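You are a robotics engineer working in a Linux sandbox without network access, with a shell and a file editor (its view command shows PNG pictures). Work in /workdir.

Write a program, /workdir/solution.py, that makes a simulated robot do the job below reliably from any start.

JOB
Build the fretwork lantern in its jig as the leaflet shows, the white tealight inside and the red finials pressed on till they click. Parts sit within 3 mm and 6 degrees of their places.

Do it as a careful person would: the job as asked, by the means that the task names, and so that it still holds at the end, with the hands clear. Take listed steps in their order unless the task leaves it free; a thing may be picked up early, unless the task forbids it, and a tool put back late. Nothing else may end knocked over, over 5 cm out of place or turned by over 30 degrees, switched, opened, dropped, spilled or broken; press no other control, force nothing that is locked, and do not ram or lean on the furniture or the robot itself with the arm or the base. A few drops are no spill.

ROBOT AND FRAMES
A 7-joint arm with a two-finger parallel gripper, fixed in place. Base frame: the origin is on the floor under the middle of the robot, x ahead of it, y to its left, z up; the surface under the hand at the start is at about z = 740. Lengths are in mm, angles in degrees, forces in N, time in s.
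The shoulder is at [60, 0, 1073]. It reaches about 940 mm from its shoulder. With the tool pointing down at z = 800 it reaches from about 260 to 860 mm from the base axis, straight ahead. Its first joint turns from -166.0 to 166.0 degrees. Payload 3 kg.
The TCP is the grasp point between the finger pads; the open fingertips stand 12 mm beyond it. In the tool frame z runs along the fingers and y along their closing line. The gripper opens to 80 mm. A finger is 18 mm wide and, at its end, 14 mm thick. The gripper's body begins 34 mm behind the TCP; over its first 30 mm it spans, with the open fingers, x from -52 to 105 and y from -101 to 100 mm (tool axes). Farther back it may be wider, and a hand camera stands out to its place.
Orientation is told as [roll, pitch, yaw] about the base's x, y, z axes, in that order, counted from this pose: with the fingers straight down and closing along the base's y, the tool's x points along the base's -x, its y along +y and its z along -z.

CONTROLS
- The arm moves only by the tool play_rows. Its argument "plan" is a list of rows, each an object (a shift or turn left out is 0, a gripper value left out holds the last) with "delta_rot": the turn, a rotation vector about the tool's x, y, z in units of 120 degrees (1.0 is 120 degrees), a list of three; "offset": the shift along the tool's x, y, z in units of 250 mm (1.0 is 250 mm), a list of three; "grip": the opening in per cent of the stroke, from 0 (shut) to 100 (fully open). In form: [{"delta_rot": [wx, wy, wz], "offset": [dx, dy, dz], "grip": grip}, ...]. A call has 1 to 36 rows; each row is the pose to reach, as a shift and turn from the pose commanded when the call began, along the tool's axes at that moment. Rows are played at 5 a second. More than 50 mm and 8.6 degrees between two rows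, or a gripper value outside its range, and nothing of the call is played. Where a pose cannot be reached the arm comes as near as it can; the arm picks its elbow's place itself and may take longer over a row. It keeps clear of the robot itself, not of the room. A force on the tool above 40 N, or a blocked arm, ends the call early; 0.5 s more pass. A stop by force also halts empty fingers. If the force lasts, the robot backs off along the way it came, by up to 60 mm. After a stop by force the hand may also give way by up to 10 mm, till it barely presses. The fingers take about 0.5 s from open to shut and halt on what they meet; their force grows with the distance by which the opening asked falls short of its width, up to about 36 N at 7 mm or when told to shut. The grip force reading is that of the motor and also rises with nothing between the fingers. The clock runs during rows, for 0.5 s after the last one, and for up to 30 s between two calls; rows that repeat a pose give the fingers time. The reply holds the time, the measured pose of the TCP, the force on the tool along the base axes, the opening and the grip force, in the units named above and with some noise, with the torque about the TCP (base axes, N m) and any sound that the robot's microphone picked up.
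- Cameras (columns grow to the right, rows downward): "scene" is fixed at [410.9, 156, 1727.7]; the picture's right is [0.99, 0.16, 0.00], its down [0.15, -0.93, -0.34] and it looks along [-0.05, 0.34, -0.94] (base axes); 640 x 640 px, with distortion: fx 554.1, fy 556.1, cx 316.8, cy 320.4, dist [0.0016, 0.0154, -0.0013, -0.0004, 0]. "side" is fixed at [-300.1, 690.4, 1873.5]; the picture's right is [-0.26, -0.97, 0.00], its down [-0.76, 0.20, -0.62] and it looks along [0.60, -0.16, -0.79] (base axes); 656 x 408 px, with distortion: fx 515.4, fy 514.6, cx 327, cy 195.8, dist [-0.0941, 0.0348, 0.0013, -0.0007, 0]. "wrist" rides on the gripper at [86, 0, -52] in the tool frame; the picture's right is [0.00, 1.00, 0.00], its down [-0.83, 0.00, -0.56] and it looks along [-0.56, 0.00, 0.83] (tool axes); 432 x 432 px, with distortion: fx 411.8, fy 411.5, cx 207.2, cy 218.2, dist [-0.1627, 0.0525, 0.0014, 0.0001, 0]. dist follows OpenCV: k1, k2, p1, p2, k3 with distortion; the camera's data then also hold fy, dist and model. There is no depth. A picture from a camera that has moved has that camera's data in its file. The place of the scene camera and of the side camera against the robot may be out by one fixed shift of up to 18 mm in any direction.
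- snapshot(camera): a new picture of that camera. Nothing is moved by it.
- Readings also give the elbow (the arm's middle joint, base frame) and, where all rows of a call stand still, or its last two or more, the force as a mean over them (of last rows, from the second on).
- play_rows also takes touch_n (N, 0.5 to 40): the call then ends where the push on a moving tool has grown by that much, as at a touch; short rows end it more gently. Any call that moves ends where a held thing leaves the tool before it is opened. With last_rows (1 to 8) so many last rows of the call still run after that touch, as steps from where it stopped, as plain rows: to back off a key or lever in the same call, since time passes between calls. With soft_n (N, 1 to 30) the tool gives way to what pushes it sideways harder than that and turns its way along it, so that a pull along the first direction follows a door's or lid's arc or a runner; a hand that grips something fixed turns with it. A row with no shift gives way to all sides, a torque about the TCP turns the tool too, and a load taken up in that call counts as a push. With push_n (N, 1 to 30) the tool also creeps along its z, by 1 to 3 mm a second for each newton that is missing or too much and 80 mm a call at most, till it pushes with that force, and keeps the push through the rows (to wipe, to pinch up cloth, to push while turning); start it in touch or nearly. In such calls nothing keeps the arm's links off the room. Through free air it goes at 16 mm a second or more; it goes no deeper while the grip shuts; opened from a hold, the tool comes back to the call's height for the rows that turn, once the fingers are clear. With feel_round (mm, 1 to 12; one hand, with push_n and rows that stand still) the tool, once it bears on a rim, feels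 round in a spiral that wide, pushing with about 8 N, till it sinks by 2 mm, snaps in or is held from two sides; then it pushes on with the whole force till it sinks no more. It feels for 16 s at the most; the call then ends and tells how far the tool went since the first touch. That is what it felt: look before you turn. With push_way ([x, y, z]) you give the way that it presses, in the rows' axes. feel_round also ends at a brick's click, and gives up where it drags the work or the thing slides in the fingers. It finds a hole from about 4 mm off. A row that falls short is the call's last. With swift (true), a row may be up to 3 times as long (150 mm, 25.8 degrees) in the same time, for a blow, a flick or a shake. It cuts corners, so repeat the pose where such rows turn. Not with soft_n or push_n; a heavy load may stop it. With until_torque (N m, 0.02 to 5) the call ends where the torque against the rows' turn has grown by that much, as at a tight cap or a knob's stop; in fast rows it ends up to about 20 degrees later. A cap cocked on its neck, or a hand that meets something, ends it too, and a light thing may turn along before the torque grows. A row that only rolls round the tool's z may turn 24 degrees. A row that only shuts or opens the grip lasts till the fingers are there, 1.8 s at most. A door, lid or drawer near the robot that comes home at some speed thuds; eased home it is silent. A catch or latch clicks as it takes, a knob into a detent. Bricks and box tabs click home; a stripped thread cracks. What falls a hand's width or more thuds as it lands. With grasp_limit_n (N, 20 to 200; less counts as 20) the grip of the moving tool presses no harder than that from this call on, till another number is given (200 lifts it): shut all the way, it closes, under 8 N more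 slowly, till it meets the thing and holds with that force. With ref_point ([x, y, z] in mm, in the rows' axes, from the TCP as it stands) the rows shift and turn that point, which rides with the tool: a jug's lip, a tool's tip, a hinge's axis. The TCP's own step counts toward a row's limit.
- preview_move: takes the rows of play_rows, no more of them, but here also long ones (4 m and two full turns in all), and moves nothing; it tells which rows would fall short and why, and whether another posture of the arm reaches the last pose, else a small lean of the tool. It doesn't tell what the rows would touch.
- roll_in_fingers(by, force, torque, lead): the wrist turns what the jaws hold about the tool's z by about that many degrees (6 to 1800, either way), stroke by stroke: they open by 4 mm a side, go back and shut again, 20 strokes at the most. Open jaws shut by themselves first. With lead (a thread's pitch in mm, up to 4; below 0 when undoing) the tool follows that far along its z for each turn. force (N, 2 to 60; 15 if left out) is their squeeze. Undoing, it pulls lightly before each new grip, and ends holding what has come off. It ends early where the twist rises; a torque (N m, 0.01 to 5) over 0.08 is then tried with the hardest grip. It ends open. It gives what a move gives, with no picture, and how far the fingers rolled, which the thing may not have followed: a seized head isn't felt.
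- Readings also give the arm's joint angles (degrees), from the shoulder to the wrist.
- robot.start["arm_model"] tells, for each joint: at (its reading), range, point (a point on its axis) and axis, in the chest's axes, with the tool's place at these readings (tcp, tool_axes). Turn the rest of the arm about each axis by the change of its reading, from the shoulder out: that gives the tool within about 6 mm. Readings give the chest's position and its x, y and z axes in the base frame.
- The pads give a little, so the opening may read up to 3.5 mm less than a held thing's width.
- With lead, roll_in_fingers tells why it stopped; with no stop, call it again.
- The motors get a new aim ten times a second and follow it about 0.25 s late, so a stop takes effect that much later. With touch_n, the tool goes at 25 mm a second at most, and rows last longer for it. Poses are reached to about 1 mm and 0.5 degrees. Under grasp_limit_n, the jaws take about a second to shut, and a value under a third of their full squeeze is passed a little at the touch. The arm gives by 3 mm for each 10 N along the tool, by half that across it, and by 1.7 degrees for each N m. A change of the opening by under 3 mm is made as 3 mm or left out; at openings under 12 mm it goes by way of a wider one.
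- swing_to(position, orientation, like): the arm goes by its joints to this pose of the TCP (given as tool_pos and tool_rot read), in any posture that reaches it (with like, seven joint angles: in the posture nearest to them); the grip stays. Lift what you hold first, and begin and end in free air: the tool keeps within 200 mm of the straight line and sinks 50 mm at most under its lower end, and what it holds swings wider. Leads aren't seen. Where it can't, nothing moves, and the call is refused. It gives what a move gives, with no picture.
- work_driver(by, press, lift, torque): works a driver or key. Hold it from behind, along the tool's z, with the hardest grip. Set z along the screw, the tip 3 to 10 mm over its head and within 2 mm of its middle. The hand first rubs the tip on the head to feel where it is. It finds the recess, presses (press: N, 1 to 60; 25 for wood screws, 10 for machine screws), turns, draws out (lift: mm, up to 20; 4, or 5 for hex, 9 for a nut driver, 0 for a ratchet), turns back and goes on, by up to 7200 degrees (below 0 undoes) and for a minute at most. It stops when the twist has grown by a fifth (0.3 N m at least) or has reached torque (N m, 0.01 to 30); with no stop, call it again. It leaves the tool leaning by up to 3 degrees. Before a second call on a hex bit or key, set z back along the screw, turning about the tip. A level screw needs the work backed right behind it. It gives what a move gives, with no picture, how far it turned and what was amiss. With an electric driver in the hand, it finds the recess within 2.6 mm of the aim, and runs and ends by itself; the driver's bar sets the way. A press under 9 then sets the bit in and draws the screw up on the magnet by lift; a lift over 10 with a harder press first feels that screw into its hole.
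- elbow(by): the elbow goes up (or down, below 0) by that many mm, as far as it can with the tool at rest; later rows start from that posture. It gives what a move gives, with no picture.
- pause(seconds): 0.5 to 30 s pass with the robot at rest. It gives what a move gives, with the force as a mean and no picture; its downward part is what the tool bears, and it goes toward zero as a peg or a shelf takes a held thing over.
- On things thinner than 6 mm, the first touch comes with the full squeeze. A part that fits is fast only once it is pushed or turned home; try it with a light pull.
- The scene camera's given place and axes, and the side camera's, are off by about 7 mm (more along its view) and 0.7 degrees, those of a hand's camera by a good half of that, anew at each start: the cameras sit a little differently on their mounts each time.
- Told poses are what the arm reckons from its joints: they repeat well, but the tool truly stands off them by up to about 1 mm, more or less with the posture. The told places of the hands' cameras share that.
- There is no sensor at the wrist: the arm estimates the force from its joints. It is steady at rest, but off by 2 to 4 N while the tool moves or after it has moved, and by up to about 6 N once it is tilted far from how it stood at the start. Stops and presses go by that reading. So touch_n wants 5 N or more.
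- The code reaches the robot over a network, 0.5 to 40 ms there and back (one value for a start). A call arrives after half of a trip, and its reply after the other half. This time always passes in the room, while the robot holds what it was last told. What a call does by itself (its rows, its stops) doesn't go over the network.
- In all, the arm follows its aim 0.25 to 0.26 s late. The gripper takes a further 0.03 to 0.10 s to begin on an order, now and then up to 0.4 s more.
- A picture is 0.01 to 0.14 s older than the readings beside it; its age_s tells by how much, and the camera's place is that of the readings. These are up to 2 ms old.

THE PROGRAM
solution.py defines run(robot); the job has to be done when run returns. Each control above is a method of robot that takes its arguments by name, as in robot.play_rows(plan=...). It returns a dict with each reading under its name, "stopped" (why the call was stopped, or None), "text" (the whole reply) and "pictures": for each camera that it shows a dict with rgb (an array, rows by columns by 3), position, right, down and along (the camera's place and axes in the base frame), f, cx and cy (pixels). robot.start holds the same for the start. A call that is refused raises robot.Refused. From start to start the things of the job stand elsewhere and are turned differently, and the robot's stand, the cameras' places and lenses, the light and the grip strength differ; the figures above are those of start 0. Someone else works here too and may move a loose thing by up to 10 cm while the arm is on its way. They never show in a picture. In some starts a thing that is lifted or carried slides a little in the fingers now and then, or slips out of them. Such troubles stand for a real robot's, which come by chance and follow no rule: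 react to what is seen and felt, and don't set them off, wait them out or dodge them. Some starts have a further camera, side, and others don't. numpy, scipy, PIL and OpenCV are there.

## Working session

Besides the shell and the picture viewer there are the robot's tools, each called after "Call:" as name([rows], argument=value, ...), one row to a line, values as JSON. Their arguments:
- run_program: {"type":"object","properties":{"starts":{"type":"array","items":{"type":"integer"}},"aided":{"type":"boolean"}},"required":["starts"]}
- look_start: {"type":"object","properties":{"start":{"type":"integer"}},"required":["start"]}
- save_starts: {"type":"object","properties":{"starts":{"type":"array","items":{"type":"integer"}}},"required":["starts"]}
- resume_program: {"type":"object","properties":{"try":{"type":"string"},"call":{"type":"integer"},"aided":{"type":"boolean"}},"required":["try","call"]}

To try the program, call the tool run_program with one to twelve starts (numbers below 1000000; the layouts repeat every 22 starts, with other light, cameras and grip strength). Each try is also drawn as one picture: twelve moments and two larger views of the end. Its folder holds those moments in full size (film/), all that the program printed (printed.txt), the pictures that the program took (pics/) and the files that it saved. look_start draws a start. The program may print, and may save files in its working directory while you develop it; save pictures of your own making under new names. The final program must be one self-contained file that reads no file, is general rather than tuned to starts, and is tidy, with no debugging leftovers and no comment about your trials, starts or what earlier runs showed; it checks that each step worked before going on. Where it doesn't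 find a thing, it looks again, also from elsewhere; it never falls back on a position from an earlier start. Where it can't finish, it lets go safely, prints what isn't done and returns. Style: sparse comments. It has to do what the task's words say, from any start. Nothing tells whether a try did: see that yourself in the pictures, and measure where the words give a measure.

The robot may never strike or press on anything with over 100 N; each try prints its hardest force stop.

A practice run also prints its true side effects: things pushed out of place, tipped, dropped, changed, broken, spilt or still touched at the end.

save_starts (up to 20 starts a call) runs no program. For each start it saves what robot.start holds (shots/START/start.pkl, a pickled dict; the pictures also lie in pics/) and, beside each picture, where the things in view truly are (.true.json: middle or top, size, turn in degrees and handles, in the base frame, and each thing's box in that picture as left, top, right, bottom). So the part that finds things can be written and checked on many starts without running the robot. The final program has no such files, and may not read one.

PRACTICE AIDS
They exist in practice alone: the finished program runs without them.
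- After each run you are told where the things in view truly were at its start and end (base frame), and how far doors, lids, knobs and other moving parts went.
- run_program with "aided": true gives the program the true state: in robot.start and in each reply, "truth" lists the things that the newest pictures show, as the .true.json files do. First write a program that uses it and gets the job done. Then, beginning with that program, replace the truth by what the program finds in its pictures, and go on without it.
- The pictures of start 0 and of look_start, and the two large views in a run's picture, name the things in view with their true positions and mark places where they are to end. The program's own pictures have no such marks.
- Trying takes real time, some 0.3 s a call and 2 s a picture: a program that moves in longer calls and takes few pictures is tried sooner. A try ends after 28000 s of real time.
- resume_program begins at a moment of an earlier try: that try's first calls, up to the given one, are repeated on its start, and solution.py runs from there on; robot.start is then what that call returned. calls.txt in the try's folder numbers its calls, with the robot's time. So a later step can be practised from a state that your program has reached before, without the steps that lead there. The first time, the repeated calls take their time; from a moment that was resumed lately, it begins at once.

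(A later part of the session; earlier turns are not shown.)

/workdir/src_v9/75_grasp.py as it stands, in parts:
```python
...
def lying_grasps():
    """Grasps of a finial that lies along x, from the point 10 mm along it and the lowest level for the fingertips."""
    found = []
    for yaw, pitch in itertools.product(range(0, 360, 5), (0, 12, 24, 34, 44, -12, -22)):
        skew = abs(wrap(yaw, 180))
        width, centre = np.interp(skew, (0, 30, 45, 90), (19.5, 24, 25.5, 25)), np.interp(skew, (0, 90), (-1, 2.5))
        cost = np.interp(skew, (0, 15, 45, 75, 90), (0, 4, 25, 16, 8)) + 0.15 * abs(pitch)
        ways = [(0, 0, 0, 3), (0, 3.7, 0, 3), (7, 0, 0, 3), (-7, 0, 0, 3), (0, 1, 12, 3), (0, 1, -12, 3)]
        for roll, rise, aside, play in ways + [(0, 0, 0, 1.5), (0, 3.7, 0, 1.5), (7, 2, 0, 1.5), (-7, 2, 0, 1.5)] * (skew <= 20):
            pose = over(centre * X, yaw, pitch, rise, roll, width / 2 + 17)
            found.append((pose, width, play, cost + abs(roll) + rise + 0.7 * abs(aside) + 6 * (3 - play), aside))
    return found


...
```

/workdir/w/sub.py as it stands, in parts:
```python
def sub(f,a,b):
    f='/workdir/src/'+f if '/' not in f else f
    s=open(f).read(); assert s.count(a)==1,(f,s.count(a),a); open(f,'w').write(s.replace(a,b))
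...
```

```bash
cd /workdir && cat w/d1.txt w/d2.txt
```

```text
0 14 3 14 [1fi(112,71) c6] [11fi(124,-189) c17] [12fi(95,-261) c10] [13fi(136,-252) c10] 82
2 14 2 14 [13fi(93,-260) c2] 72
4 14 1 14 [1fi(104,119) NO] [1fi(104,119) NO] nodown [2fi(104,119) c5] [13fi(98,-138) c17] 75
6 14 2 14 [12fi(-60,-117) c2] [13fi(-6,-135) c9] 43
8 14 1 14 [11fi(-141,-66) c8] [12fi(-166,9) c8] [13fi(86,-223) c2] 48
10 14 1 14 [11fi(-63,-117) c4] [12fi(100,104) c2] [13fi(-115,-154) c5] 53
12 14 6 14 [1fi(234,-265) c32] [11fi(-122,41) c9] [12fi(88,-115) c4] [13fi(97,-232) c0] 84
14 14 1 14 [1fi(227,-124) c30] [1fi(147,-406) c18] [13fi(-131,74) c2] 78
16 14 2 14 [1fi(139,-10) c0] [12fi(29,-130) c7] [13fi(76,-129) c2] 48
18 14 1 14 [13fi(130,-398) c5] 44
20 14 2 14 [11fi(-125,-33) c4] [12fi(103,-98) c15] [13fi(-184,11) c0] 58
1 14 3 14 [13fi(-142,98) c4] 39
3 14 1 14 [1fi(-19,-100) c22] [13fi(-145,-78) c5] 49
5 14 2 14 [1fi(-26,-102) c13] [1fi(108,112) NO] [1fi(173,-270) c21] [2fi(108,112) c7] 65
7 14 4 14 [1fi(108,-82) c0] [1fi(125,112) c10] [13fi(-10,-166) c2] 43
9 14 3 14 [1fi(124,46) c0] [11fi(82,-138) c12] [12fi(130,-263) c10] [13fi(19,-339) c0] 52
11 14 2 14  36
13 14 1 14 [1fi(222,-215) c27] [13fi(-102,-93) c10] 57
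15 14 2 14 [12fi(139,-181) c17] [13fi(145,231) c8] 95
17 14 4 14 [1fi(129,-53) c3] [1fi(212,-320) c25] [12fi(-13,-164) c10] [13fi(125,-206) c5] 72
19 14 2 14 [1fi(107,-49) c4] [1fi(123,108) c34] [13fi(54,-128) c4] 68
21 14 3 14 [13fi(-57,-236) c2] 42
```

```bash
cd /workdir && cat w/marg.py && cat > w/ed.py <<'EOF'
from sub import *
sub('75_grasp.py','''(0, 1, 12, 3), (0, 1, -12, 3)]''','''(0, 1, 12, 3), (0, 1, -12, 3), (0, 1, 20, 3), (0, 1, -20, 3)]''')
EOF
time python3 w/marg.py "[12,14]" 20; python3 w/ed.py && ./mk && time python3 w/marg.py "[12,14]" 20
```

```text
# under perception noise: can each loose part of each layout be taken at some stage?
from dry import *
import multiprocessing as mp
def job(s):
    rng=np.random.default_rng(s); out=[]
    m=make(s); b=m.bench; fins=b.waiting(FINIAL); P0=[f.pose for f in fins]; L0=b.leaflet
    posts,panels=b.waiting(POST)[::-1],b.waiting(PANEL)[::-1]; R0=[p.pose for p in posts]
    tl=b.waiting(TEALIGHT)[0]
    n=sum(bool(m.choose(tl,grasps(tl),[b.base@p for p in PLAN[0][1]])) for _ in [0]); out.append(f'tea {n}')
    tl.pose=b.base@PLAN[0][1][0]; tl.built=True
    for f,p0 in zip(fins,P0):
        cnt=[]
        for k in range(int(sys.argv[2])):
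            c=Pose(p0(FINIAL.middle)).at_height(740)
            f.pose=p0.turned(c,rng.normal()*5)+np.r_[rng.normal(size=2)*1.2,0]; b.leaflet=L0.nudged([*rng.normal(size=2)*2,0,0,0,rng.normal()*0.3])
            G=loose_grasps(f); top=0
            for stage in (0,1,2,4):
                for i,p in enumerate(posts): p.pose=b.base@PLAN[1+i][1][0] if i<stage else R0[i]
                obs=[x for o in b.parts if o.shape is not FINIAL for x in o.boxes()]+b.fixtures()+b.others
                top=max(top,len(m.rank(G,obs,10)))
                if top==10: break
            cnt.append(top)
            if k==1 and min(cnt)==10: break
        f.pose=p0
        if min(cnt)<10: out.append(f'{b.site.inv()(f.middle).round()[:2]} {np.sort(cnt)}')
    return f'{s} '+' | '.join(out)
if __name__=='__main__':
    with mp.Pool(2) as P:
        for r in P.imap(job,eval(sys.argv[1])): print(r,flush=True)
12 tea 1 | [ 234. -265.] [1 1 1 1 1 1 2 2 2 2 2 2 2 2 3 3 3 3 3 4]
14 tea 1 | [ 227. -124.] [1 2 2 3 3 3 3 4 4 4 4 4 4 5 5 5 6 6 7 7] | [ 147. -406.] [ 3  4  6  7  8  8 10 10 10 10 10 10 10 10 10 10 10 10 10 10]
1812 solution.py
12 tea 1 | [ 234. -265.] [ 2  2  3  4  4  4  4  4  4  5  5  5  5  6  6  6  6  6  6 10]
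14 tea 1 | [ 227. -124.] [1 2 2 3 3 3 3 4 5 5 5 5 5 6 6 7 7 7 8 8] | [ 147. -406.] [ 5  6  9  9 10 10 10 10 10 10 10 10 10 10 10 10 10 10 10 10]
real	4m29.303s
user	6m29.537s
sys	0m0.689s

real	4m24.353s
user	7m24.526s
sys	0m0.474s
```

```bash
cd /workdir && ./mk final && cp solution.py final_v6.py && grep -n "note\b\|note(" solution.py | head; python3 -m pyflakes solution.py
```

```text
1703 solution.py
python3.13: No module named pyflakes
```

Call:
run_program(starts=[135,136,144,168,150,125,126,127,130,131,132,133])

```text
start 135: the program ran to its end; ended at 734 s after 486 calls; force stops 0; side effects: none; picture: runs/040_start135/film.png
truly, at the start (base frame, mm): white tealight middle [867.0, -153.0, 748.0], turned -66.0 degrees; lantern roof middle [678.0, -156.0, 755.0], turned -176.0 degrees; grooved post middle [581.0, 260.0, 815.0], turned -90.0 degrees; fretwork panel middle [581.0, 380.0, 794.0], turned -90.0 degrees; grooved post middle [637.0, 260.0, 815.0], turned 0.0 degrees; fretwork panel middle [637.0, 380.0, 794.0], turned -90.0 degrees; grooved post middle [693.0, 260.0, 815.0], turned 0.0 degrees; fretwork panel middle [693.0, 380.0, 794.0], turned -90.0 degrees; grooved post middle [749.0, 260.0, 815.0], turned -90.0 degrees; fretwork panel middle [749.0, 380.0, 794.0], turned -90.0 degrees; red finial middle [787.0, -228.0, 750.0], turned 71.0 degrees; red finial middle [522.0, 11.0, 750.0], turned -43.0 degrees; red finial middle [837.0, -256.0, 750.0], turned -172.0 degrees; red finial middle [645.0, -11.0, 750.0], turned -148.0 degrees; lantern base middle [665.0, 90.0, 751.0], turned -90.0 degrees
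truly, at the end (base frame, mm): white tealight middle [664.0, 90.0, 763.0], turned -69.0 degrees; lantern roof middle [665.0, 90.0, 877.0], turned 180.0 degrees; grooved post middle [617.0, 139.0, 815.0], turned -90.0 degrees; fretwork panel middle [666.0, 138.0, 812.0], turned 180.0 degrees; grooved post middle [713.0, 138.0, 814.0], turned 179.0 degrees; fretwork panel middle [617.0, 90.0, 812.0], turned -90.0 degrees; grooved post middle [617.0, 43.0, 814.0], turned 0.0 degrees; fretwork panel middle [713.0, 90.0, 812.0], turned -90.0 degrees; grooved post middle [713.0, 42.0, 815.0], turned 90.0 degrees; fretwork panel middle [665.0, 42.0, 812.0], turned 180.0 degrees; red finial middle [617.0, 138.0, 885.0], turned 47.0 degrees; red finial middle [713.0, 138.0, 885.0], turned 31.0 degrees; red finial middle [713.0, 42.0, 885.0], turned -57.0 degrees; red finial middle [617.0, 43.0, 885.0], turned -156.0 degrees

start 136: the program ran to its end; ended at 719 s after 443 calls; force stops 0; side effects: none; picture: runs/040_start136/film.png
truly, at the start (base frame, mm): white tealight middle [769.0, 214.0, 748.0], turned -75.0 degrees; lantern roof middle [495.0, 238.0, 755.0], turned 104.0 degrees; grooved post middle [368.0, 524.0, 815.0], turned -45.0 degrees; fretwork panel middle [284.0, 609.0, 794.0], turned -45.0 degrees; grooved post middle [408.0, 564.0, 815.0], turned 45.0 degrees; fretwork panel middle [323.0, 648.0, 794.0], turned -45.0 degrees; grooved post middle [448.0, 603.0, 815.0], turned 45.0 degrees; fretwork panel middle [363.0, 688.0, 794.0], turned -45.0 degrees; grooved post middle [487.0, 643.0, 815.0], turned -45.0 degrees; fretwork panel middle [402.0, 728.0, 794.0], turned -45.0 degrees; red finial middle [671.0, 306.0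, 750.0], turned -50.0 degrees; red finial middle [536.0, 619.0, 750.0], turned -150.0 degrees; red finial middle [713.0, 434.0, 750.0], turned -147.0 degrees; red finial middle [844.0, 280.0, 750.0], turned -110.0 degrees; lantern base middle [548.0, 463.0, 751.0], turned -45.0 degrees
truly, at the end (base frame, mm): white tealight middle [548.0, 463.0, 763.0], turned -38.0 degrees; lantern roof middle [548.0, 464.0, 877.0], turned 135.0 degrees; grooved post middle [480.0, 463.0, 815.0], turned -45.0 degrees; fretwork panel middle [515.0, 498.0, 812.0], turned -135.0 degrees; grooved post middle [548.0, 531.0, 814.0], turned -135.0 degrees; fretwork panel middle [514.0, 429.0, 812.0], turned -45.0 degrees; grooved post middle [548.0, 396.0, 814.0], turned 45.0 degrees; fretwork panel middle [582.0, 497.0, 812.0], turned -45.0 degrees; grooved post middle [616.0, 464.0, 815.0], turned 135.0 degrees; fretwork panel middle [582.0, 430.0, 812.0], turned -135.0 degrees; red finial middle [616.0, 464.0, 885.0], turned -42.0 degrees; red finial middle [548.0, 396.0, 885.0], turned -89.0 degrees; red finial middle [480.0, 463.0, 885.0], turned 139.0 degrees; red finial middle [548.0, 531.0, 885.0], turned 153.0 degrees

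start 144: the program ran to its end; ended at 783 s after 504 calls; force stops 0; side effects: none; picture: runs/040_start144/film.png
truly, at the start (base frame, mm): white tealight middle [635.0, -343.0, 748.0], turned 43.0 degrees; lantern roof middle [489.0, -129.0, 755.0], turned 29.0 degrees; grooved post middle [581.0, 160.0, 815.0], turned -90.0 degrees; fretwork panel middle [581.0, 280.0, 794.0], turned -90.0 degrees; grooved post middle [637.0, 160.0, 815.0], turned 0.0 degrees; fretwork panel middle [637.0, 280.0, 794.0], turned -90.0 degrees; grooved post middle [693.0, 160.0, 815.0], turned 0.0 degrees; fretwork panel middle [693.0, 280.0, 794.0], turned -90.0 degrees; grooved post middle [749.0, 160.0, 815.0], turned -90.0 degrees; fretwork panel middle [749.0, 280.0, 794.0], turned -90.0 degrees; red finial middle [542.0, 31.0, 750.0], turned -147.0 degrees; red finial middle [753.0, -123.0, 750.0], turned 35.0 degrees; red finial middle [761.0, -239.0, 750.0], turned 140.0 degrees; red finial middle [897.0, -275.0, 750.0], turned -90.0 degrees
truly, at the end (base frame, mm): white tealight middle [665.0, -11.0, 763.0], turned 77.0 degrees; lantern roof middle [664.0, -10.0, 877.0], turned 0.0 degrees; grooved post middle [617.0, 38.0, 815.0], turned -90.0 degrees; fretwork panel middle [665.0, 38.0, 812.0], turned 180.0 degrees; grooved post middle [713.0, 38.0, 814.0], turned 179.0 degrees; fretwork panel middle [617.0, -10.0, 812.0], turned -90.0 degrees; grooved post middle [617.0, -58.0, 814.0], turned 1.0 degrees; fretwork panel middle [713.0, -11.0, 812.0], turned -90.0 degrees; grooved post middle [713.0, -59.0, 814.0], turned 90.0 degrees; fretwork panel middle [665.0, -58.0, 812.0], turned 180.0 degrees; red finial middle [713.0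, 38.0, 885.0], turned 89.0 degrees; red finial middle [713.0, -59.0, 885.0], turned -105.0 degrees; red finial middle [617.0, 38.0, 885.0], turned 89.0 degrees; red finial middle [617.0, -58.0, 885.0], turned -58.0 degrees

start 168: the program ran to its end; ended at 744 s after 483 calls; force stops 0; side effects: none; picture: runs/040_start168/film.png
truly, at the start (base frame, mm): white tealight middle [654.0, -201.0, 748.0], turned 60.0 degrees; lantern roof middle [510.0, -214.0, 755.0], turned 60.0 degrees; grooved post middle [581.0, 160.0, 815.0], turned -90.0 degrees; fretwork panel middle [581.0, 280.0, 794.0], turned -90.0 degrees; grooved post middle [637.0, 160.0, 815.0], turned 0.0 degrees; fretwork panel middle [637.0, 280.0, 794.0], turned -90.0 degrees; grooved post middle [693.0, 160.0, 815.0], turned 0.0 degrees; fretwork panel middle [693.0, 280.0, 794.0], turned -90.0 degrees; grooved post middle [749.0, 160.0, 815.0], turned -90.0 degrees; fretwork panel middle [749.0, 280.0, 794.0], turned -90.0 degrees; red finial middle [810.0, -414.0, 750.0], turned 155.0 degrees; red finial middle [890.0, -135.0, 750.0], turned -96.0 degrees; red finial middle [533.0, 64.0, 750.0], turned -172.0 degrees; red finial middle [820.0, -298.0, 750.0], turned 112.0 degrees
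truly, at the end (base frame, mm): white tealight middle [665.0, -10.0, 763.0], turned 70.0 degrees; lantern roof middle [665.0, -10.0, 877.0], turned 91.0 degrees; grooved post middle [617.0, 38.0, 815.0], turned -90.0 degrees; fretwork panel middle [665.0, 38.0, 812.0], turned -180.0 degrees; grooved post middle [713.0, 39.0, 814.0], turned -180.0 degrees; fretwork panel middle [617.0, -10.0, 812.0], turned -90.0 degrees; grooved post middle [618.0, -58.0, 814.0], turned 2.0 degrees; fretwork panel middle [713.0, -10.0, 812.0], turned -89.0 degrees; grooved post middle [714.0, -58.0, 815.0], turned 92.0 degrees; fretwork panel middle [666.0, -58.0, 812.0], turned -180.0 degrees; red finial middle [714.0, -57.0, 885.0], turned -77.0 degrees; red finial middle [618.0, -58.0, 885.0], turned 104.0 degrees; red finial middle [617.0, 38.0, 885.0], turned 180.0 degrees; red finial middle [713.0, 39.0, 885.0], turned 106.0 degrees

start 150: the program ran to its end; ended at 749 s after 474 calls; force stops 0; side effects: none; picture: runs/040_start150/film.png
truly, at the start (base frame, mm): white tealight middle [798.0, -177.0, 748.0], turned 65.0 degrees; lantern roof middle [412.0, -223.0, 755.0], turned -176.0 degrees; grooved post middle [581.0, 110.0, 815.0], turned -90.0 degrees; fretwork panel middle [581.0, 230.0, 794.0], turned -90.0 degrees; grooved post middle [637.0, 110.0, 815.0], turned 0.0 degrees; fretwork panel middle [637.0, 230.0, 794.0], turned -90.0 degrees; grooved post middle [693.0, 110.0, 815.0], turned 0.0 degrees; fretwork panel middle [693.0, 230.0, 794.0], turned -90.0 degrees; grooved post middle [749.0, 110.0, 815.0], turned -90.0 degrees; fretwork panel middle [749.0, 230.0, 794.0], turned -90.0 degrees; red finial middle [797.0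, -455.0, 750.0], turned -17.0 degrees; red finial middle [648.0, -353.0, 750.0], turned -58.0 degrees; red finial middle [636.0, -222.0, 750.0], turned -108.0 degrees; red finial middle [723.0, -424.0, 750.0], turned -146.0 degrees
truly, at the end (base frame, mm): white tealight middle [665.0, -60.0, 763.0], turned 70.0 degrees; lantern roof middle [665.0, -60.0, 877.0], turned 180.0 degrees; grooved post middle [618.0, -12.0, 815.0], turned -90.0 degrees; fretwork panel middle [666.0, -12.0, 812.0], turned 180.0 degrees; grooved post middle [713.0, -12.0, 814.0], turned 180.0 degrees; fretwork panel middle [617.0, -60.0, 812.0], turned -90.0 degrees; grooved post middle [618.0, -107.0, 814.0], turned 0.0 degrees; fretwork panel middle [713.0, -60.0, 812.0], turned -90.0 degrees; grooved post middle [713.0, -108.0, 814.0], turned 90.0 degrees; fretwork panel middle [666.0, -108.0, 812.0], turned 180.0 degrees; red finial middle [713.0, -108.0, 885.0], turned -110.0 degrees; red finial middle [713.0, -12.0, 885.0], turned 88.0 degrees; red finial middle [618.0, -107.0, 885.0], turned -76.0 degrees; red finial middle [618.0, -12.0, 885.0], turned 108.0 degrees

start 125: the program ran to its end; ended at 702 s after 447 calls; force stops 0; side effects: none; picture: runs/040_start125/film.png
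truly, at the start (base frame, mm): white tealight middle [682.0, -180.0, 748.0], turned 43.0 degrees; lantern roof middle [483.0, -147.0, 755.0], turned 171.0 degrees; grooved post middle [581.0, 160.0, 815.0], turned -90.0 degrees; fretwork panel middle [581.0, 280.0, 794.0], turned -90.0 degrees; grooved post middle [637.0, 160.0, 815.0], turned 0.0 degrees; fretwork panel middle [637.0, 280.0, 794.0], turned -90.0 degrees; grooved post middle [693.0, 160.0, 815.0], turned 0.0 degrees; fretwork panel middle [693.0, 280.0, 794.0], turned -90.0 degrees; grooved post middle [749.0, 160.0, 815.0], turned -90.0 degrees; fretwork panel middle [749.0, 280.0, 794.0], turned -90.0 degrees; red finial middle [810.0, 221.0, 750.0], turned -119.0 degrees; red finial middle [803.0, -189.0, 750.0], turned 99.0 degrees; red finial middle [649.0, -318.0, 750.0], turned 28.0 degrees; red finial middle [577.0, -252.0, 750.0], turned -111.0 degrees; lantern base middle [665.0, -10.0, 751.0], turned -90.0 degrees
truly, at the end (base frame, mm): white tealight middle [665.0, -9.0, 763.0], turned 66.0 degrees; lantern roof middle [665.0, -10.0, 877.0], turned 180.0 degrees; grooved post middle [617.0, 38.0, 815.0], turned -90.0 degrees; fretwork panel middle [666.0, 39.0, 812.0], turned 180.0 degrees; grooved post middle [713.0, 38.0, 814.0], turned 180.0 degrees; fretwork panel middle [616.0, -10.0, 812.0], turned -90.0 degrees; grooved post middle [617.0, -57.0, 814.0], turned 0.0 degrees; fretwork panel middle [713.0, -10.0, 812.0], turned -90.0 degrees; grooved post middle [713.0, -58.0, 815.0], turned 90.0 degrees; fretwork panel middle [665.0, -58.0, 812.0], turned 179.0 degrees; red finial middle [617.0, 38.0, 885.0], turned 87.0 degrees; red finial middle [713.0, 38.0, 885.0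], turned 89.0 degrees; red finial middle [713.0, -58.0, 885.0], turned -124.0 degrees; red finial middle [617.0, -57.0, 885.0], turned -94.0 degrees

start 126: the program ran to its end; ended at 716 s after 471 calls; force stops 0; side effects: none; picture: runs/040_start126/film.png
truly, at the start (base frame, mm): white tealight middle [536.0, 8.0, 748.0], turned 157.0 degrees; lantern roof middle [573.0, -121.0, 755.0], turned 22.0 degrees; grooved post middle [581.0, 260.0, 815.0], turned -90.0 degrees; fretwork panel middle [581.0, 380.0, 794.0], turned -90.0 degrees; grooved post middle [637.0, 260.0, 815.0], turned 0.0 degrees; fretwork panel middle [637.0, 380.0, 794.0], turned -90.0 degrees; grooved post middle [693.0, 260.0, 815.0], turned 0.0 degrees; fretwork panel middle [693.0, 380.0, 794.0], turned -90.0 degrees; grooved post middle [749.0, 260.0, 815.0], turned -90.0 degrees; fretwork panel middle [749.0, 380.0, 794.0], turned -90.0 degrees; red finial middle [777.0, -240.0, 750.0], turned 73.0 degrees; red finial middle [802.0, 80.0, 750.0], turned 168.0 degrees; red finial middle [692.0, -38.0, 750.0], turned 135.0 degrees; red finial middle [739.0, -37.0, 750.0], turned 123.0 degrees
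truly, at the end (base frame, mm): white tealight middle [665.0, 90.0, 763.0], turned 156.0 degrees; lantern roof middle [665.0, 90.0, 877.0], turned 0.0 degrees; grooved post middle [617.0, 138.0, 814.0], turned -90.0 degrees; fretwork panel middle [665.0, 139.0, 812.0], turned 180.0 degrees; grooved post middle [713.0, 139.0, 814.0], turned -180.0 degrees; fretwork panel middle [617.0, 90.0, 812.0], turned -90.0 degrees; grooved post middle [617.0, 42.0, 814.0], turned 0.0 degrees; fretwork panel middle [713.0, 90.0, 812.0], turned -90.0 degrees; grooved post middle [713.0, 42.0, 814.0], turned 90.0 degrees; fretwork panel middle [665.0, 42.0, 812.0], turned -180.0 degrees; red finial middle [713.0, 42.0, 885.0], turned -62.0 degrees; red finial middle [617.0, 42.0, 885.0], turned -29.0 degrees; red finial middle [713.0, 139.0, 885.0], turned 119.0 degrees; red finial middle [617.0, 138.0, 885.0], turned 135.0 degrees

start 127: the program ran to its end; ended at 738 s after 490 calls; force stops 0; side effects: none; picture: runs/040_start127/film.png
truly, at the start (base frame, mm): white tealight middle [631.0, -303.0, 748.0], turned -126.0 degrees; lantern roof middle [473.0, -32.0, 755.0], turned -163.0 degrees; grooved post middle [581.0, 210.0, 815.0], turned -90.0 degrees; fretwork panel middle [581.0, 330.0, 794.0], turned -90.0 degrees; grooved post middle [637.0, 210.0, 815.0], turned 0.0 degrees; fretwork panel middle [637.0, 330.0, 794.0], turned -90.0 degrees; grooved post middle [693.0, 210.0, 815.0], turned 0.0 degrees; fretwork panel middle [693.0, 330.0, 794.0], turned -90.0 degrees; grooved post middle [749.0, 210.0, 815.0], turned -90.0 degrees; fretwork panel middle [749.0, 330.0, 794.0], turned -90.0 degrees; red finial middle [653.0,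 -123.0, 750.0], turned 36.0 degrees; red finial middle [794.0, -12.0, 750.0], turned 38.0 degrees; red finial middle [789.0, -163.0, 750.0], turned 76.0 degrees; red finial middle [877.0, -279.0, 750.0], turned -34.0 degrees; lantern base middle [665.0, 40.0, 751.0], turned -90.0 degrees
truly, at the end (base frame, mm): white tealight middle [666.0, 40.0, 763.0], turned -85.0 degrees; lantern roof middle [665.0, 40.0, 877.0], turned -180.0 degrees; grooved post middle [618.0, 88.0, 815.0], turned -90.0 degrees; fretwork panel middle [666.0, 89.0, 812.0], turned 180.0 degrees; grooved post middle [714.0, 88.0, 814.0], turned 179.0 degrees; fretwork panel middle [617.0, 40.0, 812.0], turned -90.0 degrees; grooved post middle [617.0, -8.0, 814.0], turned 0.0 degrees; fretwork panel middle [714.0, 40.0, 812.0], turned -90.0 degrees; grooved post middle [713.0, -8.0, 815.0], turned 90.0 degrees; fretwork panel middle [666.0, -8.0, 812.0], turned 180.0 degrees; red finial middle [714.0, 88.0, 885.0], turned 119.0 degrees; red finial middle [617.0, -8.0, 885.0], turned -59.0 degrees; red finial middle [618.0, 88.0, 885.0], turned 136.0 degrees; red finial middle [713.0, -8.0, 885.0], turned -110.0 degrees

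start 130: the program ran to its end; ended at 716 s after 468 calls; force stops 0; side effects: none; picture: runs/040_start130/film.png
truly, at the start (base frame, mm): white tealight middle [858.0, 358.0, 748.0], turned 159.0 degrees; lantern roof middle [601.0, 216.0, 755.0], turned -148.0 degrees; grooved post middle [368.0, 524.0, 815.0], turned -45.0 degrees; fretwork panel middle [284.0, 609.0, 794.0], turned -45.0 degrees; grooved post middle [408.0, 564.0, 815.0], turned 45.0 degrees; fretwork panel middle [323.0, 648.0, 794.0], turned -45.0 degrees; grooved post middle [448.0, 603.0, 815.0], turned 45.0 degrees; fretwork panel middle [363.0, 688.0, 794.0], turned -45.0 degrees; grooved post middle [487.0, 643.0, 815.0], turned -45.0 degrees; fretwork panel middle [402.0, 728.0, 794.0], turned -45.0 degrees; red finial middle [412.0, 343.0, 750.0], turned 51.0 degrees; red finial middle [688.0, 469.0, 750.0], turned 145.0 degrees; red finial middle [673.0, 367.0, 750.0], turned -58.0 degrees; red finial middle [485.0, 353.0, 750.0], turned 32.0 degrees; lantern base middle [548.0, 463.0, 751.0], turned -45.0 degrees; leaflet middle [694.0, 679.0, 873.0], turned -38.0 degrees
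truly, at the end (base frame, mm): white tealight middle [549.0, 462.0, 763.0], turned -150.0 degrees; lantern roof middle [548.0, 463.0, 877.0], turned -135.0 degrees; grooved post middle [481.0, 463.0, 815.0], turned -45.0 degrees; fretwork panel middle [514.0, 498.0, 812.0], turned -135.0 degrees; grooved post middle [548.0, 531.0, 814.0], turned -135.0 degrees; fretwork panel middle [515.0, 429.0, 812.0], turned -45.0 degrees; grooved post middle [548.0, 395.0, 814.0], turned 45.0 degrees; fretwork panel middle [582.0, 497.0, 812.0], turned -45.0 degrees; grooved post middle [616.0, 463.0, 814.0], turned 135.0 degrees; fretwork panel middle [582.0, 430.0, 812.0], turned -135.0 degrees; red finial middle [548.0, 531.0, 885.0], turned 132.0 degrees; red finial middle [616.0, 463.0, 885.0], turned -30.0 degrees; red finial middle [548.0, 395.0, 885.0], turned -32.0 degrees; red finial middle [481.0, 463.0, 885.0], turned 151.0 degrees

start 131: the program ran to its end; ended at 974 s after 603 calls; force stops 0; side effects: none; picture: runs/040_start131/film.png
truly, at the start (base frame, mm): white tealight middle [284.0, -530.0, 748.0], turned 150.0 degrees; lantern roof middle [332.0, -683.0, 755.0], turned -124.0 degrees; grooved post middle [489.0, -333.0, 815.0], turned -135.0 degrees; fretwork panel middle [573.0, -248.0, 794.0], turned -135.0 degrees; grooved post middle [528.0, -373.0, 815.0], turned -45.0 degrees; fretwork panel middle [613.0, -288.0, 794.0], turned -135.0 degrees; grooved post middle [568.0, -412.0, 815.0], turned -45.0 degrees; fretwork panel middle [653.0, -327.0, 794.0], turned -135.0 degrees; grooved post middle [607.0, -452.0, 815.0], turned -135.0 degrees; fretwork panel middle [692.0, -367.0, 794.0], turned -135.0 degrees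; red finial middle [133.0, -769.0, 750.0], turned 18.0 degrees; red finial middle [222.0, -638.0, 750.0], turned 12.0 degrees; red finial middle [182.0, -524.0, 750.0], turned 138.0 degrees; red finial middle [250.0, -811.0, 750.0], turned 56.0 degrees
truly, at the end (base frame, mm): white tealight middle [428.0, -513.0, 763.0], turned 143.0 degrees; lantern roof middle [428.0, -512.0, 877.0], turned -135.0 degrees; grooved post middle [427.0, -445.0, 815.0], turned -134.0 degrees; fretwork panel middle [462.0, -479.0, 812.0], turned 135.0 degrees; grooved post middle [496.0, -512.0, 814.0], turned 135.0 degrees; fretwork panel middle [393.0, -479.0, 812.0], turned -135.0 degrees; grooved post middle [360.0, -513.0, 814.0], turned -44.0 degrees; fretwork panel middle [462.0, -546.0, 812.0], turned -135.0 degrees; grooved post middle [428.0, -580.0, 815.0], turned 46.0 degrees; fretwork panel middle [394.0, -547.0, 812.0], turned 135.0 degrees; red finial middle [496.0, -512.0, 885.0], turned 58.0 degrees; red finial middle [427.0, -445.0, 885.0], turned 40.0 degrees; red finial middle [360.0, -513.0, 885.0], turned -165.0 degrees; red finial middle [428.0, -580.0, 885.0], turned -134.0 degrees

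start 132: the program ran to its end; ended at 855 s after 534 calls; force stops 0; side effects: none; picture: runs/040_start132/film.png
truly, at the start (base frame, mm): white tealight middle [694.0, 299.0, 748.0], turned 72.0 degrees; lantern roof middle [386.0, 349.0, 755.0], turned -155.0 degrees; grooved post middle [298.0, 595.0, 815.0], turned -45.0 degrees; fretwork panel middle [213.0, 680.0, 794.0], turned -45.0 degrees; grooved post middle [337.0, 634.0, 815.0], turned 45.0 degrees; fretwork panel middle [252.0, 719.0, 794.0], turned -45.0 degrees; grooved post middle [377.0, 674.0, 815.0], turned 45.0 degrees; fretwork panel middle [292.0, 759.0, 794.0], turned -45.0 degrees; grooved post middle [416.0, 713.0, 815.0], turned -45.0 degrees; fretwork panel middle [332.0, 798.0, 794.0], turned -45.0 degrees; red finial middle [506.0, 663.0, 750.0], turned -91.0 degrees; red finial middle [727.0, 419.0, 750.0], turned -39.0 degrees; red finial middle [694.0, 491.0, 750.0], turned 142.0 degrees; red finial middle [746.0, 456.0, 750.0], turned 116.0 degrees
truly, at the end (base frame, mm): white tealight middle [477.0, 534.0, 763.0], turned 109.0 degrees; lantern roof middle [477.0, 534.0, 877.0], turned -135.0 degrees; grooved post middle [409.0, 534.0, 814.0], turned -45.0 degrees; fretwork panel middle [444.0, 568.0, 812.0], turned -135.0 degrees; grooved post middle [477.0, 602.0, 814.0], turned -135.0 degrees; fretwork panel middle [443.0, 499.0, 812.0], turned -45.0 degrees; grooved post middle [477.0, 466.0, 814.0], turned 45.0 degrees; fretwork panel middle [512.0, 568.0, 812.0], turned -45.0 degrees; grooved post middle [545.0, 534.0, 815.0], turned 135.0 degrees; fretwork panel middle [512.0, 500.0, 812.0], turned 45.0 degrees; red finial middle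 [477.0, 466.0, 885.0], turned -73.0 degrees; red finial middle [477.0, 602.0, 885.0], turned 160.0 degrees; red finial middle [545.0, 534.0, 885.0], turned -67.0 degrees; red finial middle [409.0, 534.0, 885.0], turned 165.0 degrees

start 133: the program ran to its end; ended at 747 s after 483 calls; force stops 0; side effects: none; picture: runs/040_start133/film.png
truly, at the start (base frame, mm): white tealight middle [808.0, -306.0, 748.0], turned 159.0 degrees; lantern roof middle [690.0, -169.0, 755.0], turned -110.0 degrees; grooved post middle [581.0, 210.0, 815.0], turned -90.0 degrees; fretwork panel middle [581.0, 330.0, 794.0], turned -90.0 degrees; grooved post middle [637.0, 210.0, 815.0], turned 0.0 degrees; fretwork panel middle [637.0, 330.0, 794.0], turned -90.0 degrees; grooved post middle [693.0, 210.0, 815.0], turned 0.0 degrees; fretwork panel middle [693.0, 330.0, 794.0], turned -90.0 degrees; grooved post middle [749.0, 210.0, 815.0], turned -90.0 degrees; fretwork panel middle [749.0, 330.0, 794.0], turned -90.0 degrees; red finial middle [524.0, 137.0, 750.0], turned -105.0 degrees; red finial middle [475.0, 81.0, 750.0], turned 159.0 degrees; red finial middle [442.0, -27.0, 750.0], turned 1.0 degrees; red finial middle [527.0, -159.0, 750.0], turned 42.0 degrees; lantern base middle [665.0, 40.0, 751.0], turned -90.0 degrees; long pine arm middle [675.0, -420.0, 751.0], turned 0.0 degrees
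truly, at the end (base frame, mm): white tealight middle [665.0, 40.0, 763.0], turned -173.0 degrees; lantern roof middle [665.0, 40.0, 877.0], turned -90.0 degrees; grooved post middle [617.0, 88.0, 815.0], turned -91.0 degrees; fretwork panel middle [666.0, 88.0, 812.0], turned 180.0 degrees; grooved post middle [713.0, 88.0, 814.0], turned 180.0 degrees; fretwork panel middle [616.0, 40.0, 812.0], turned -90.0 degrees; grooved post middle [617.0, -8.0, 814.0], turned 0.0 degrees; fretwork panel middle [713.0, 40.0, 812.0], turned -90.0 degrees; grooved post middle [712.0, -8.0, 814.0], turned 89.0 degrees; fretwork panel middle [665.0, -7.0, 812.0], turned 180.0 degrees; red finial middle [617.0, 88.0, 885.0], turned 105.0 degrees; red finial middle [617.0, -8.0, 885.0], turned -133.0 degrees; red finial middle [712.0, -8.0, 885.0], turned -92.0 degrees; red finial middle [713.0, 88.0, 885.0], turned 93.0 degrees
```

```bash
cd /workdir && cmp solution.py final_v6.py && cat w/sum.sh w/t15.py; for d in runs/040_*; do echo "$d scene=$(ls $d/pics/*_scene.png | wc -l) printed=$(wc -c < $d/printed.txt) $(ls $d/pics/*_scene.png | xargs -n1 basename | cut -d_ -f1 | tr '\n' ' ')"; done; ls runs/040_start131
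```

```text
#!/bin/bash
# summary of a batch
for d in /workdir/runs/$1_start*; do echo "== $(basename $d) $(grep -c ' check ' $d/notes.txt) checks, end $(tail -1 $d/notes.txt | cut -c1-7)"; grep -h "DROP\|MISHAP\|TROUBLE\|   true\|Traceback\|Error\| push \|at wall\|REFUSED" $d/notes.txt | grep -v "dropped (dev)" | sed 's/ z [0-9.]* F .*//; s/; the commanded pose.*//; s/  */ /g' | cut -c1-90 | tr '\n' '|' | cut -c1-${2:-700}; echo; done
import cv2,glob,numpy as np,sys
def row(run,n):
    fs=sorted(glob.glob(f'/workdir/runs/{run}/pics/*.png')); k=[i for i,f in enumerate(fs) if f.endswith(f'{n:03d}_scene.png')][0]
    prev=[f for f in fs[:k] if 'scene' in f][-1]; ims=[]
    for f in (prev,fs[k-2],fs[k-1],fs[k],fs[k+1]):
        im=cv2.imread(f)
        if 'scene' in f: im=im[60:520,80:540]
        im=cv2.resize(im,(260,260),interpolation=cv2.INTER_AREA); cv2.putText(im,run[9:]+':'+f.split('/')[-1][:3],(5,20),0,0.6,(0,255,255),2); ims.append(im)
    return np.hstack(ims)
cv2.imwrite('/workdir/w/m.png',np.vstack([row(f'{sys.argv[1]}_start{s}',n) for s,n in eval(sys.argv[2])]))
runs/040_start125 scene=8 printed=0 000 006 070 101 192 292 317 359 
runs/040_start126 scene=7 printed=0 000 006 071 099 218 321 347 
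runs/040_start127 scene=7 printed=0 000 004 069 104 251 354 379 
runs/040_start130 scene=7 printed=0 000 004 072 103 218 316 343 
runs/040_start131 scene=12 printed=0 000 006 071 094 126 191 303 341 434 452 479 504 
runs/040_start132 scene=9 printed=0 000 006 068 098 218 326 342 367 392 
runs/040_start133 scene=9 printed=0 000 006 070 085 113 160 255 359 389 
runs/040_start135 scene=8 printed=0 000 004 069 104 212 313 340 384 
runs/040_start136 scene=7 printed=0 000 004 073 103 214 312 335 
runs/040_start144 scene=7 printed=0 000 006 071 100 217 313 337 
runs/040_start150 scene=9 printed=0 000 004 070 104 218 317 336 364 389 
runs/040_start168 scene=9 printed=0 000 006 071 104 244 342 367 379 382 
calls.txt
film
film.png
pics
printed.txt
solution.py
```

View /workdir/runs/040_start131/film.png

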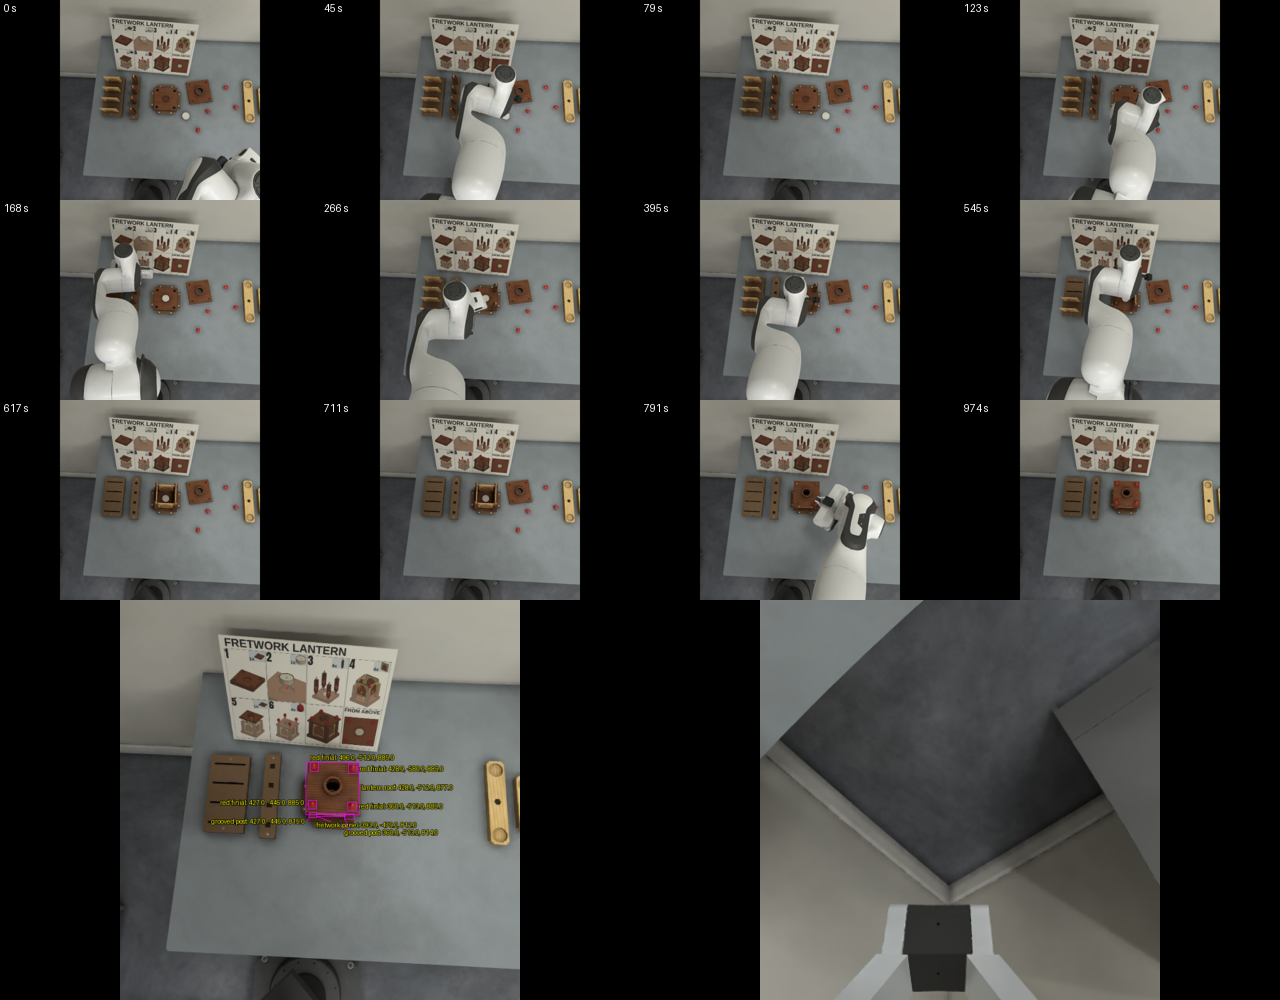

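```bash
cd /workdir && python3 w/t15.py 040 "[(131,126),(131,191),(131,341),(131,452),(131,479),(131,504)]" && cp w/m.png w/m1.png && python3 w/t15.py 040 "[(125,359),(132,342),(132,392),(133,85),(133,160)]" && cp w/m.png w/m2.png && python3 w/t15.py 040 "[(135,384),(150,336),(150,389),(168,379),(168,382)]" && cp w/m.png w/m3.png; head -5 runs/040_start131/calls.txt | cut -c1-250
```

```text
1 0.8 s play_rows
2 3.1 s swing_to
3 5.2 s swing_to
4 6.1 s play_rows
5 6.2 s snapshot
```

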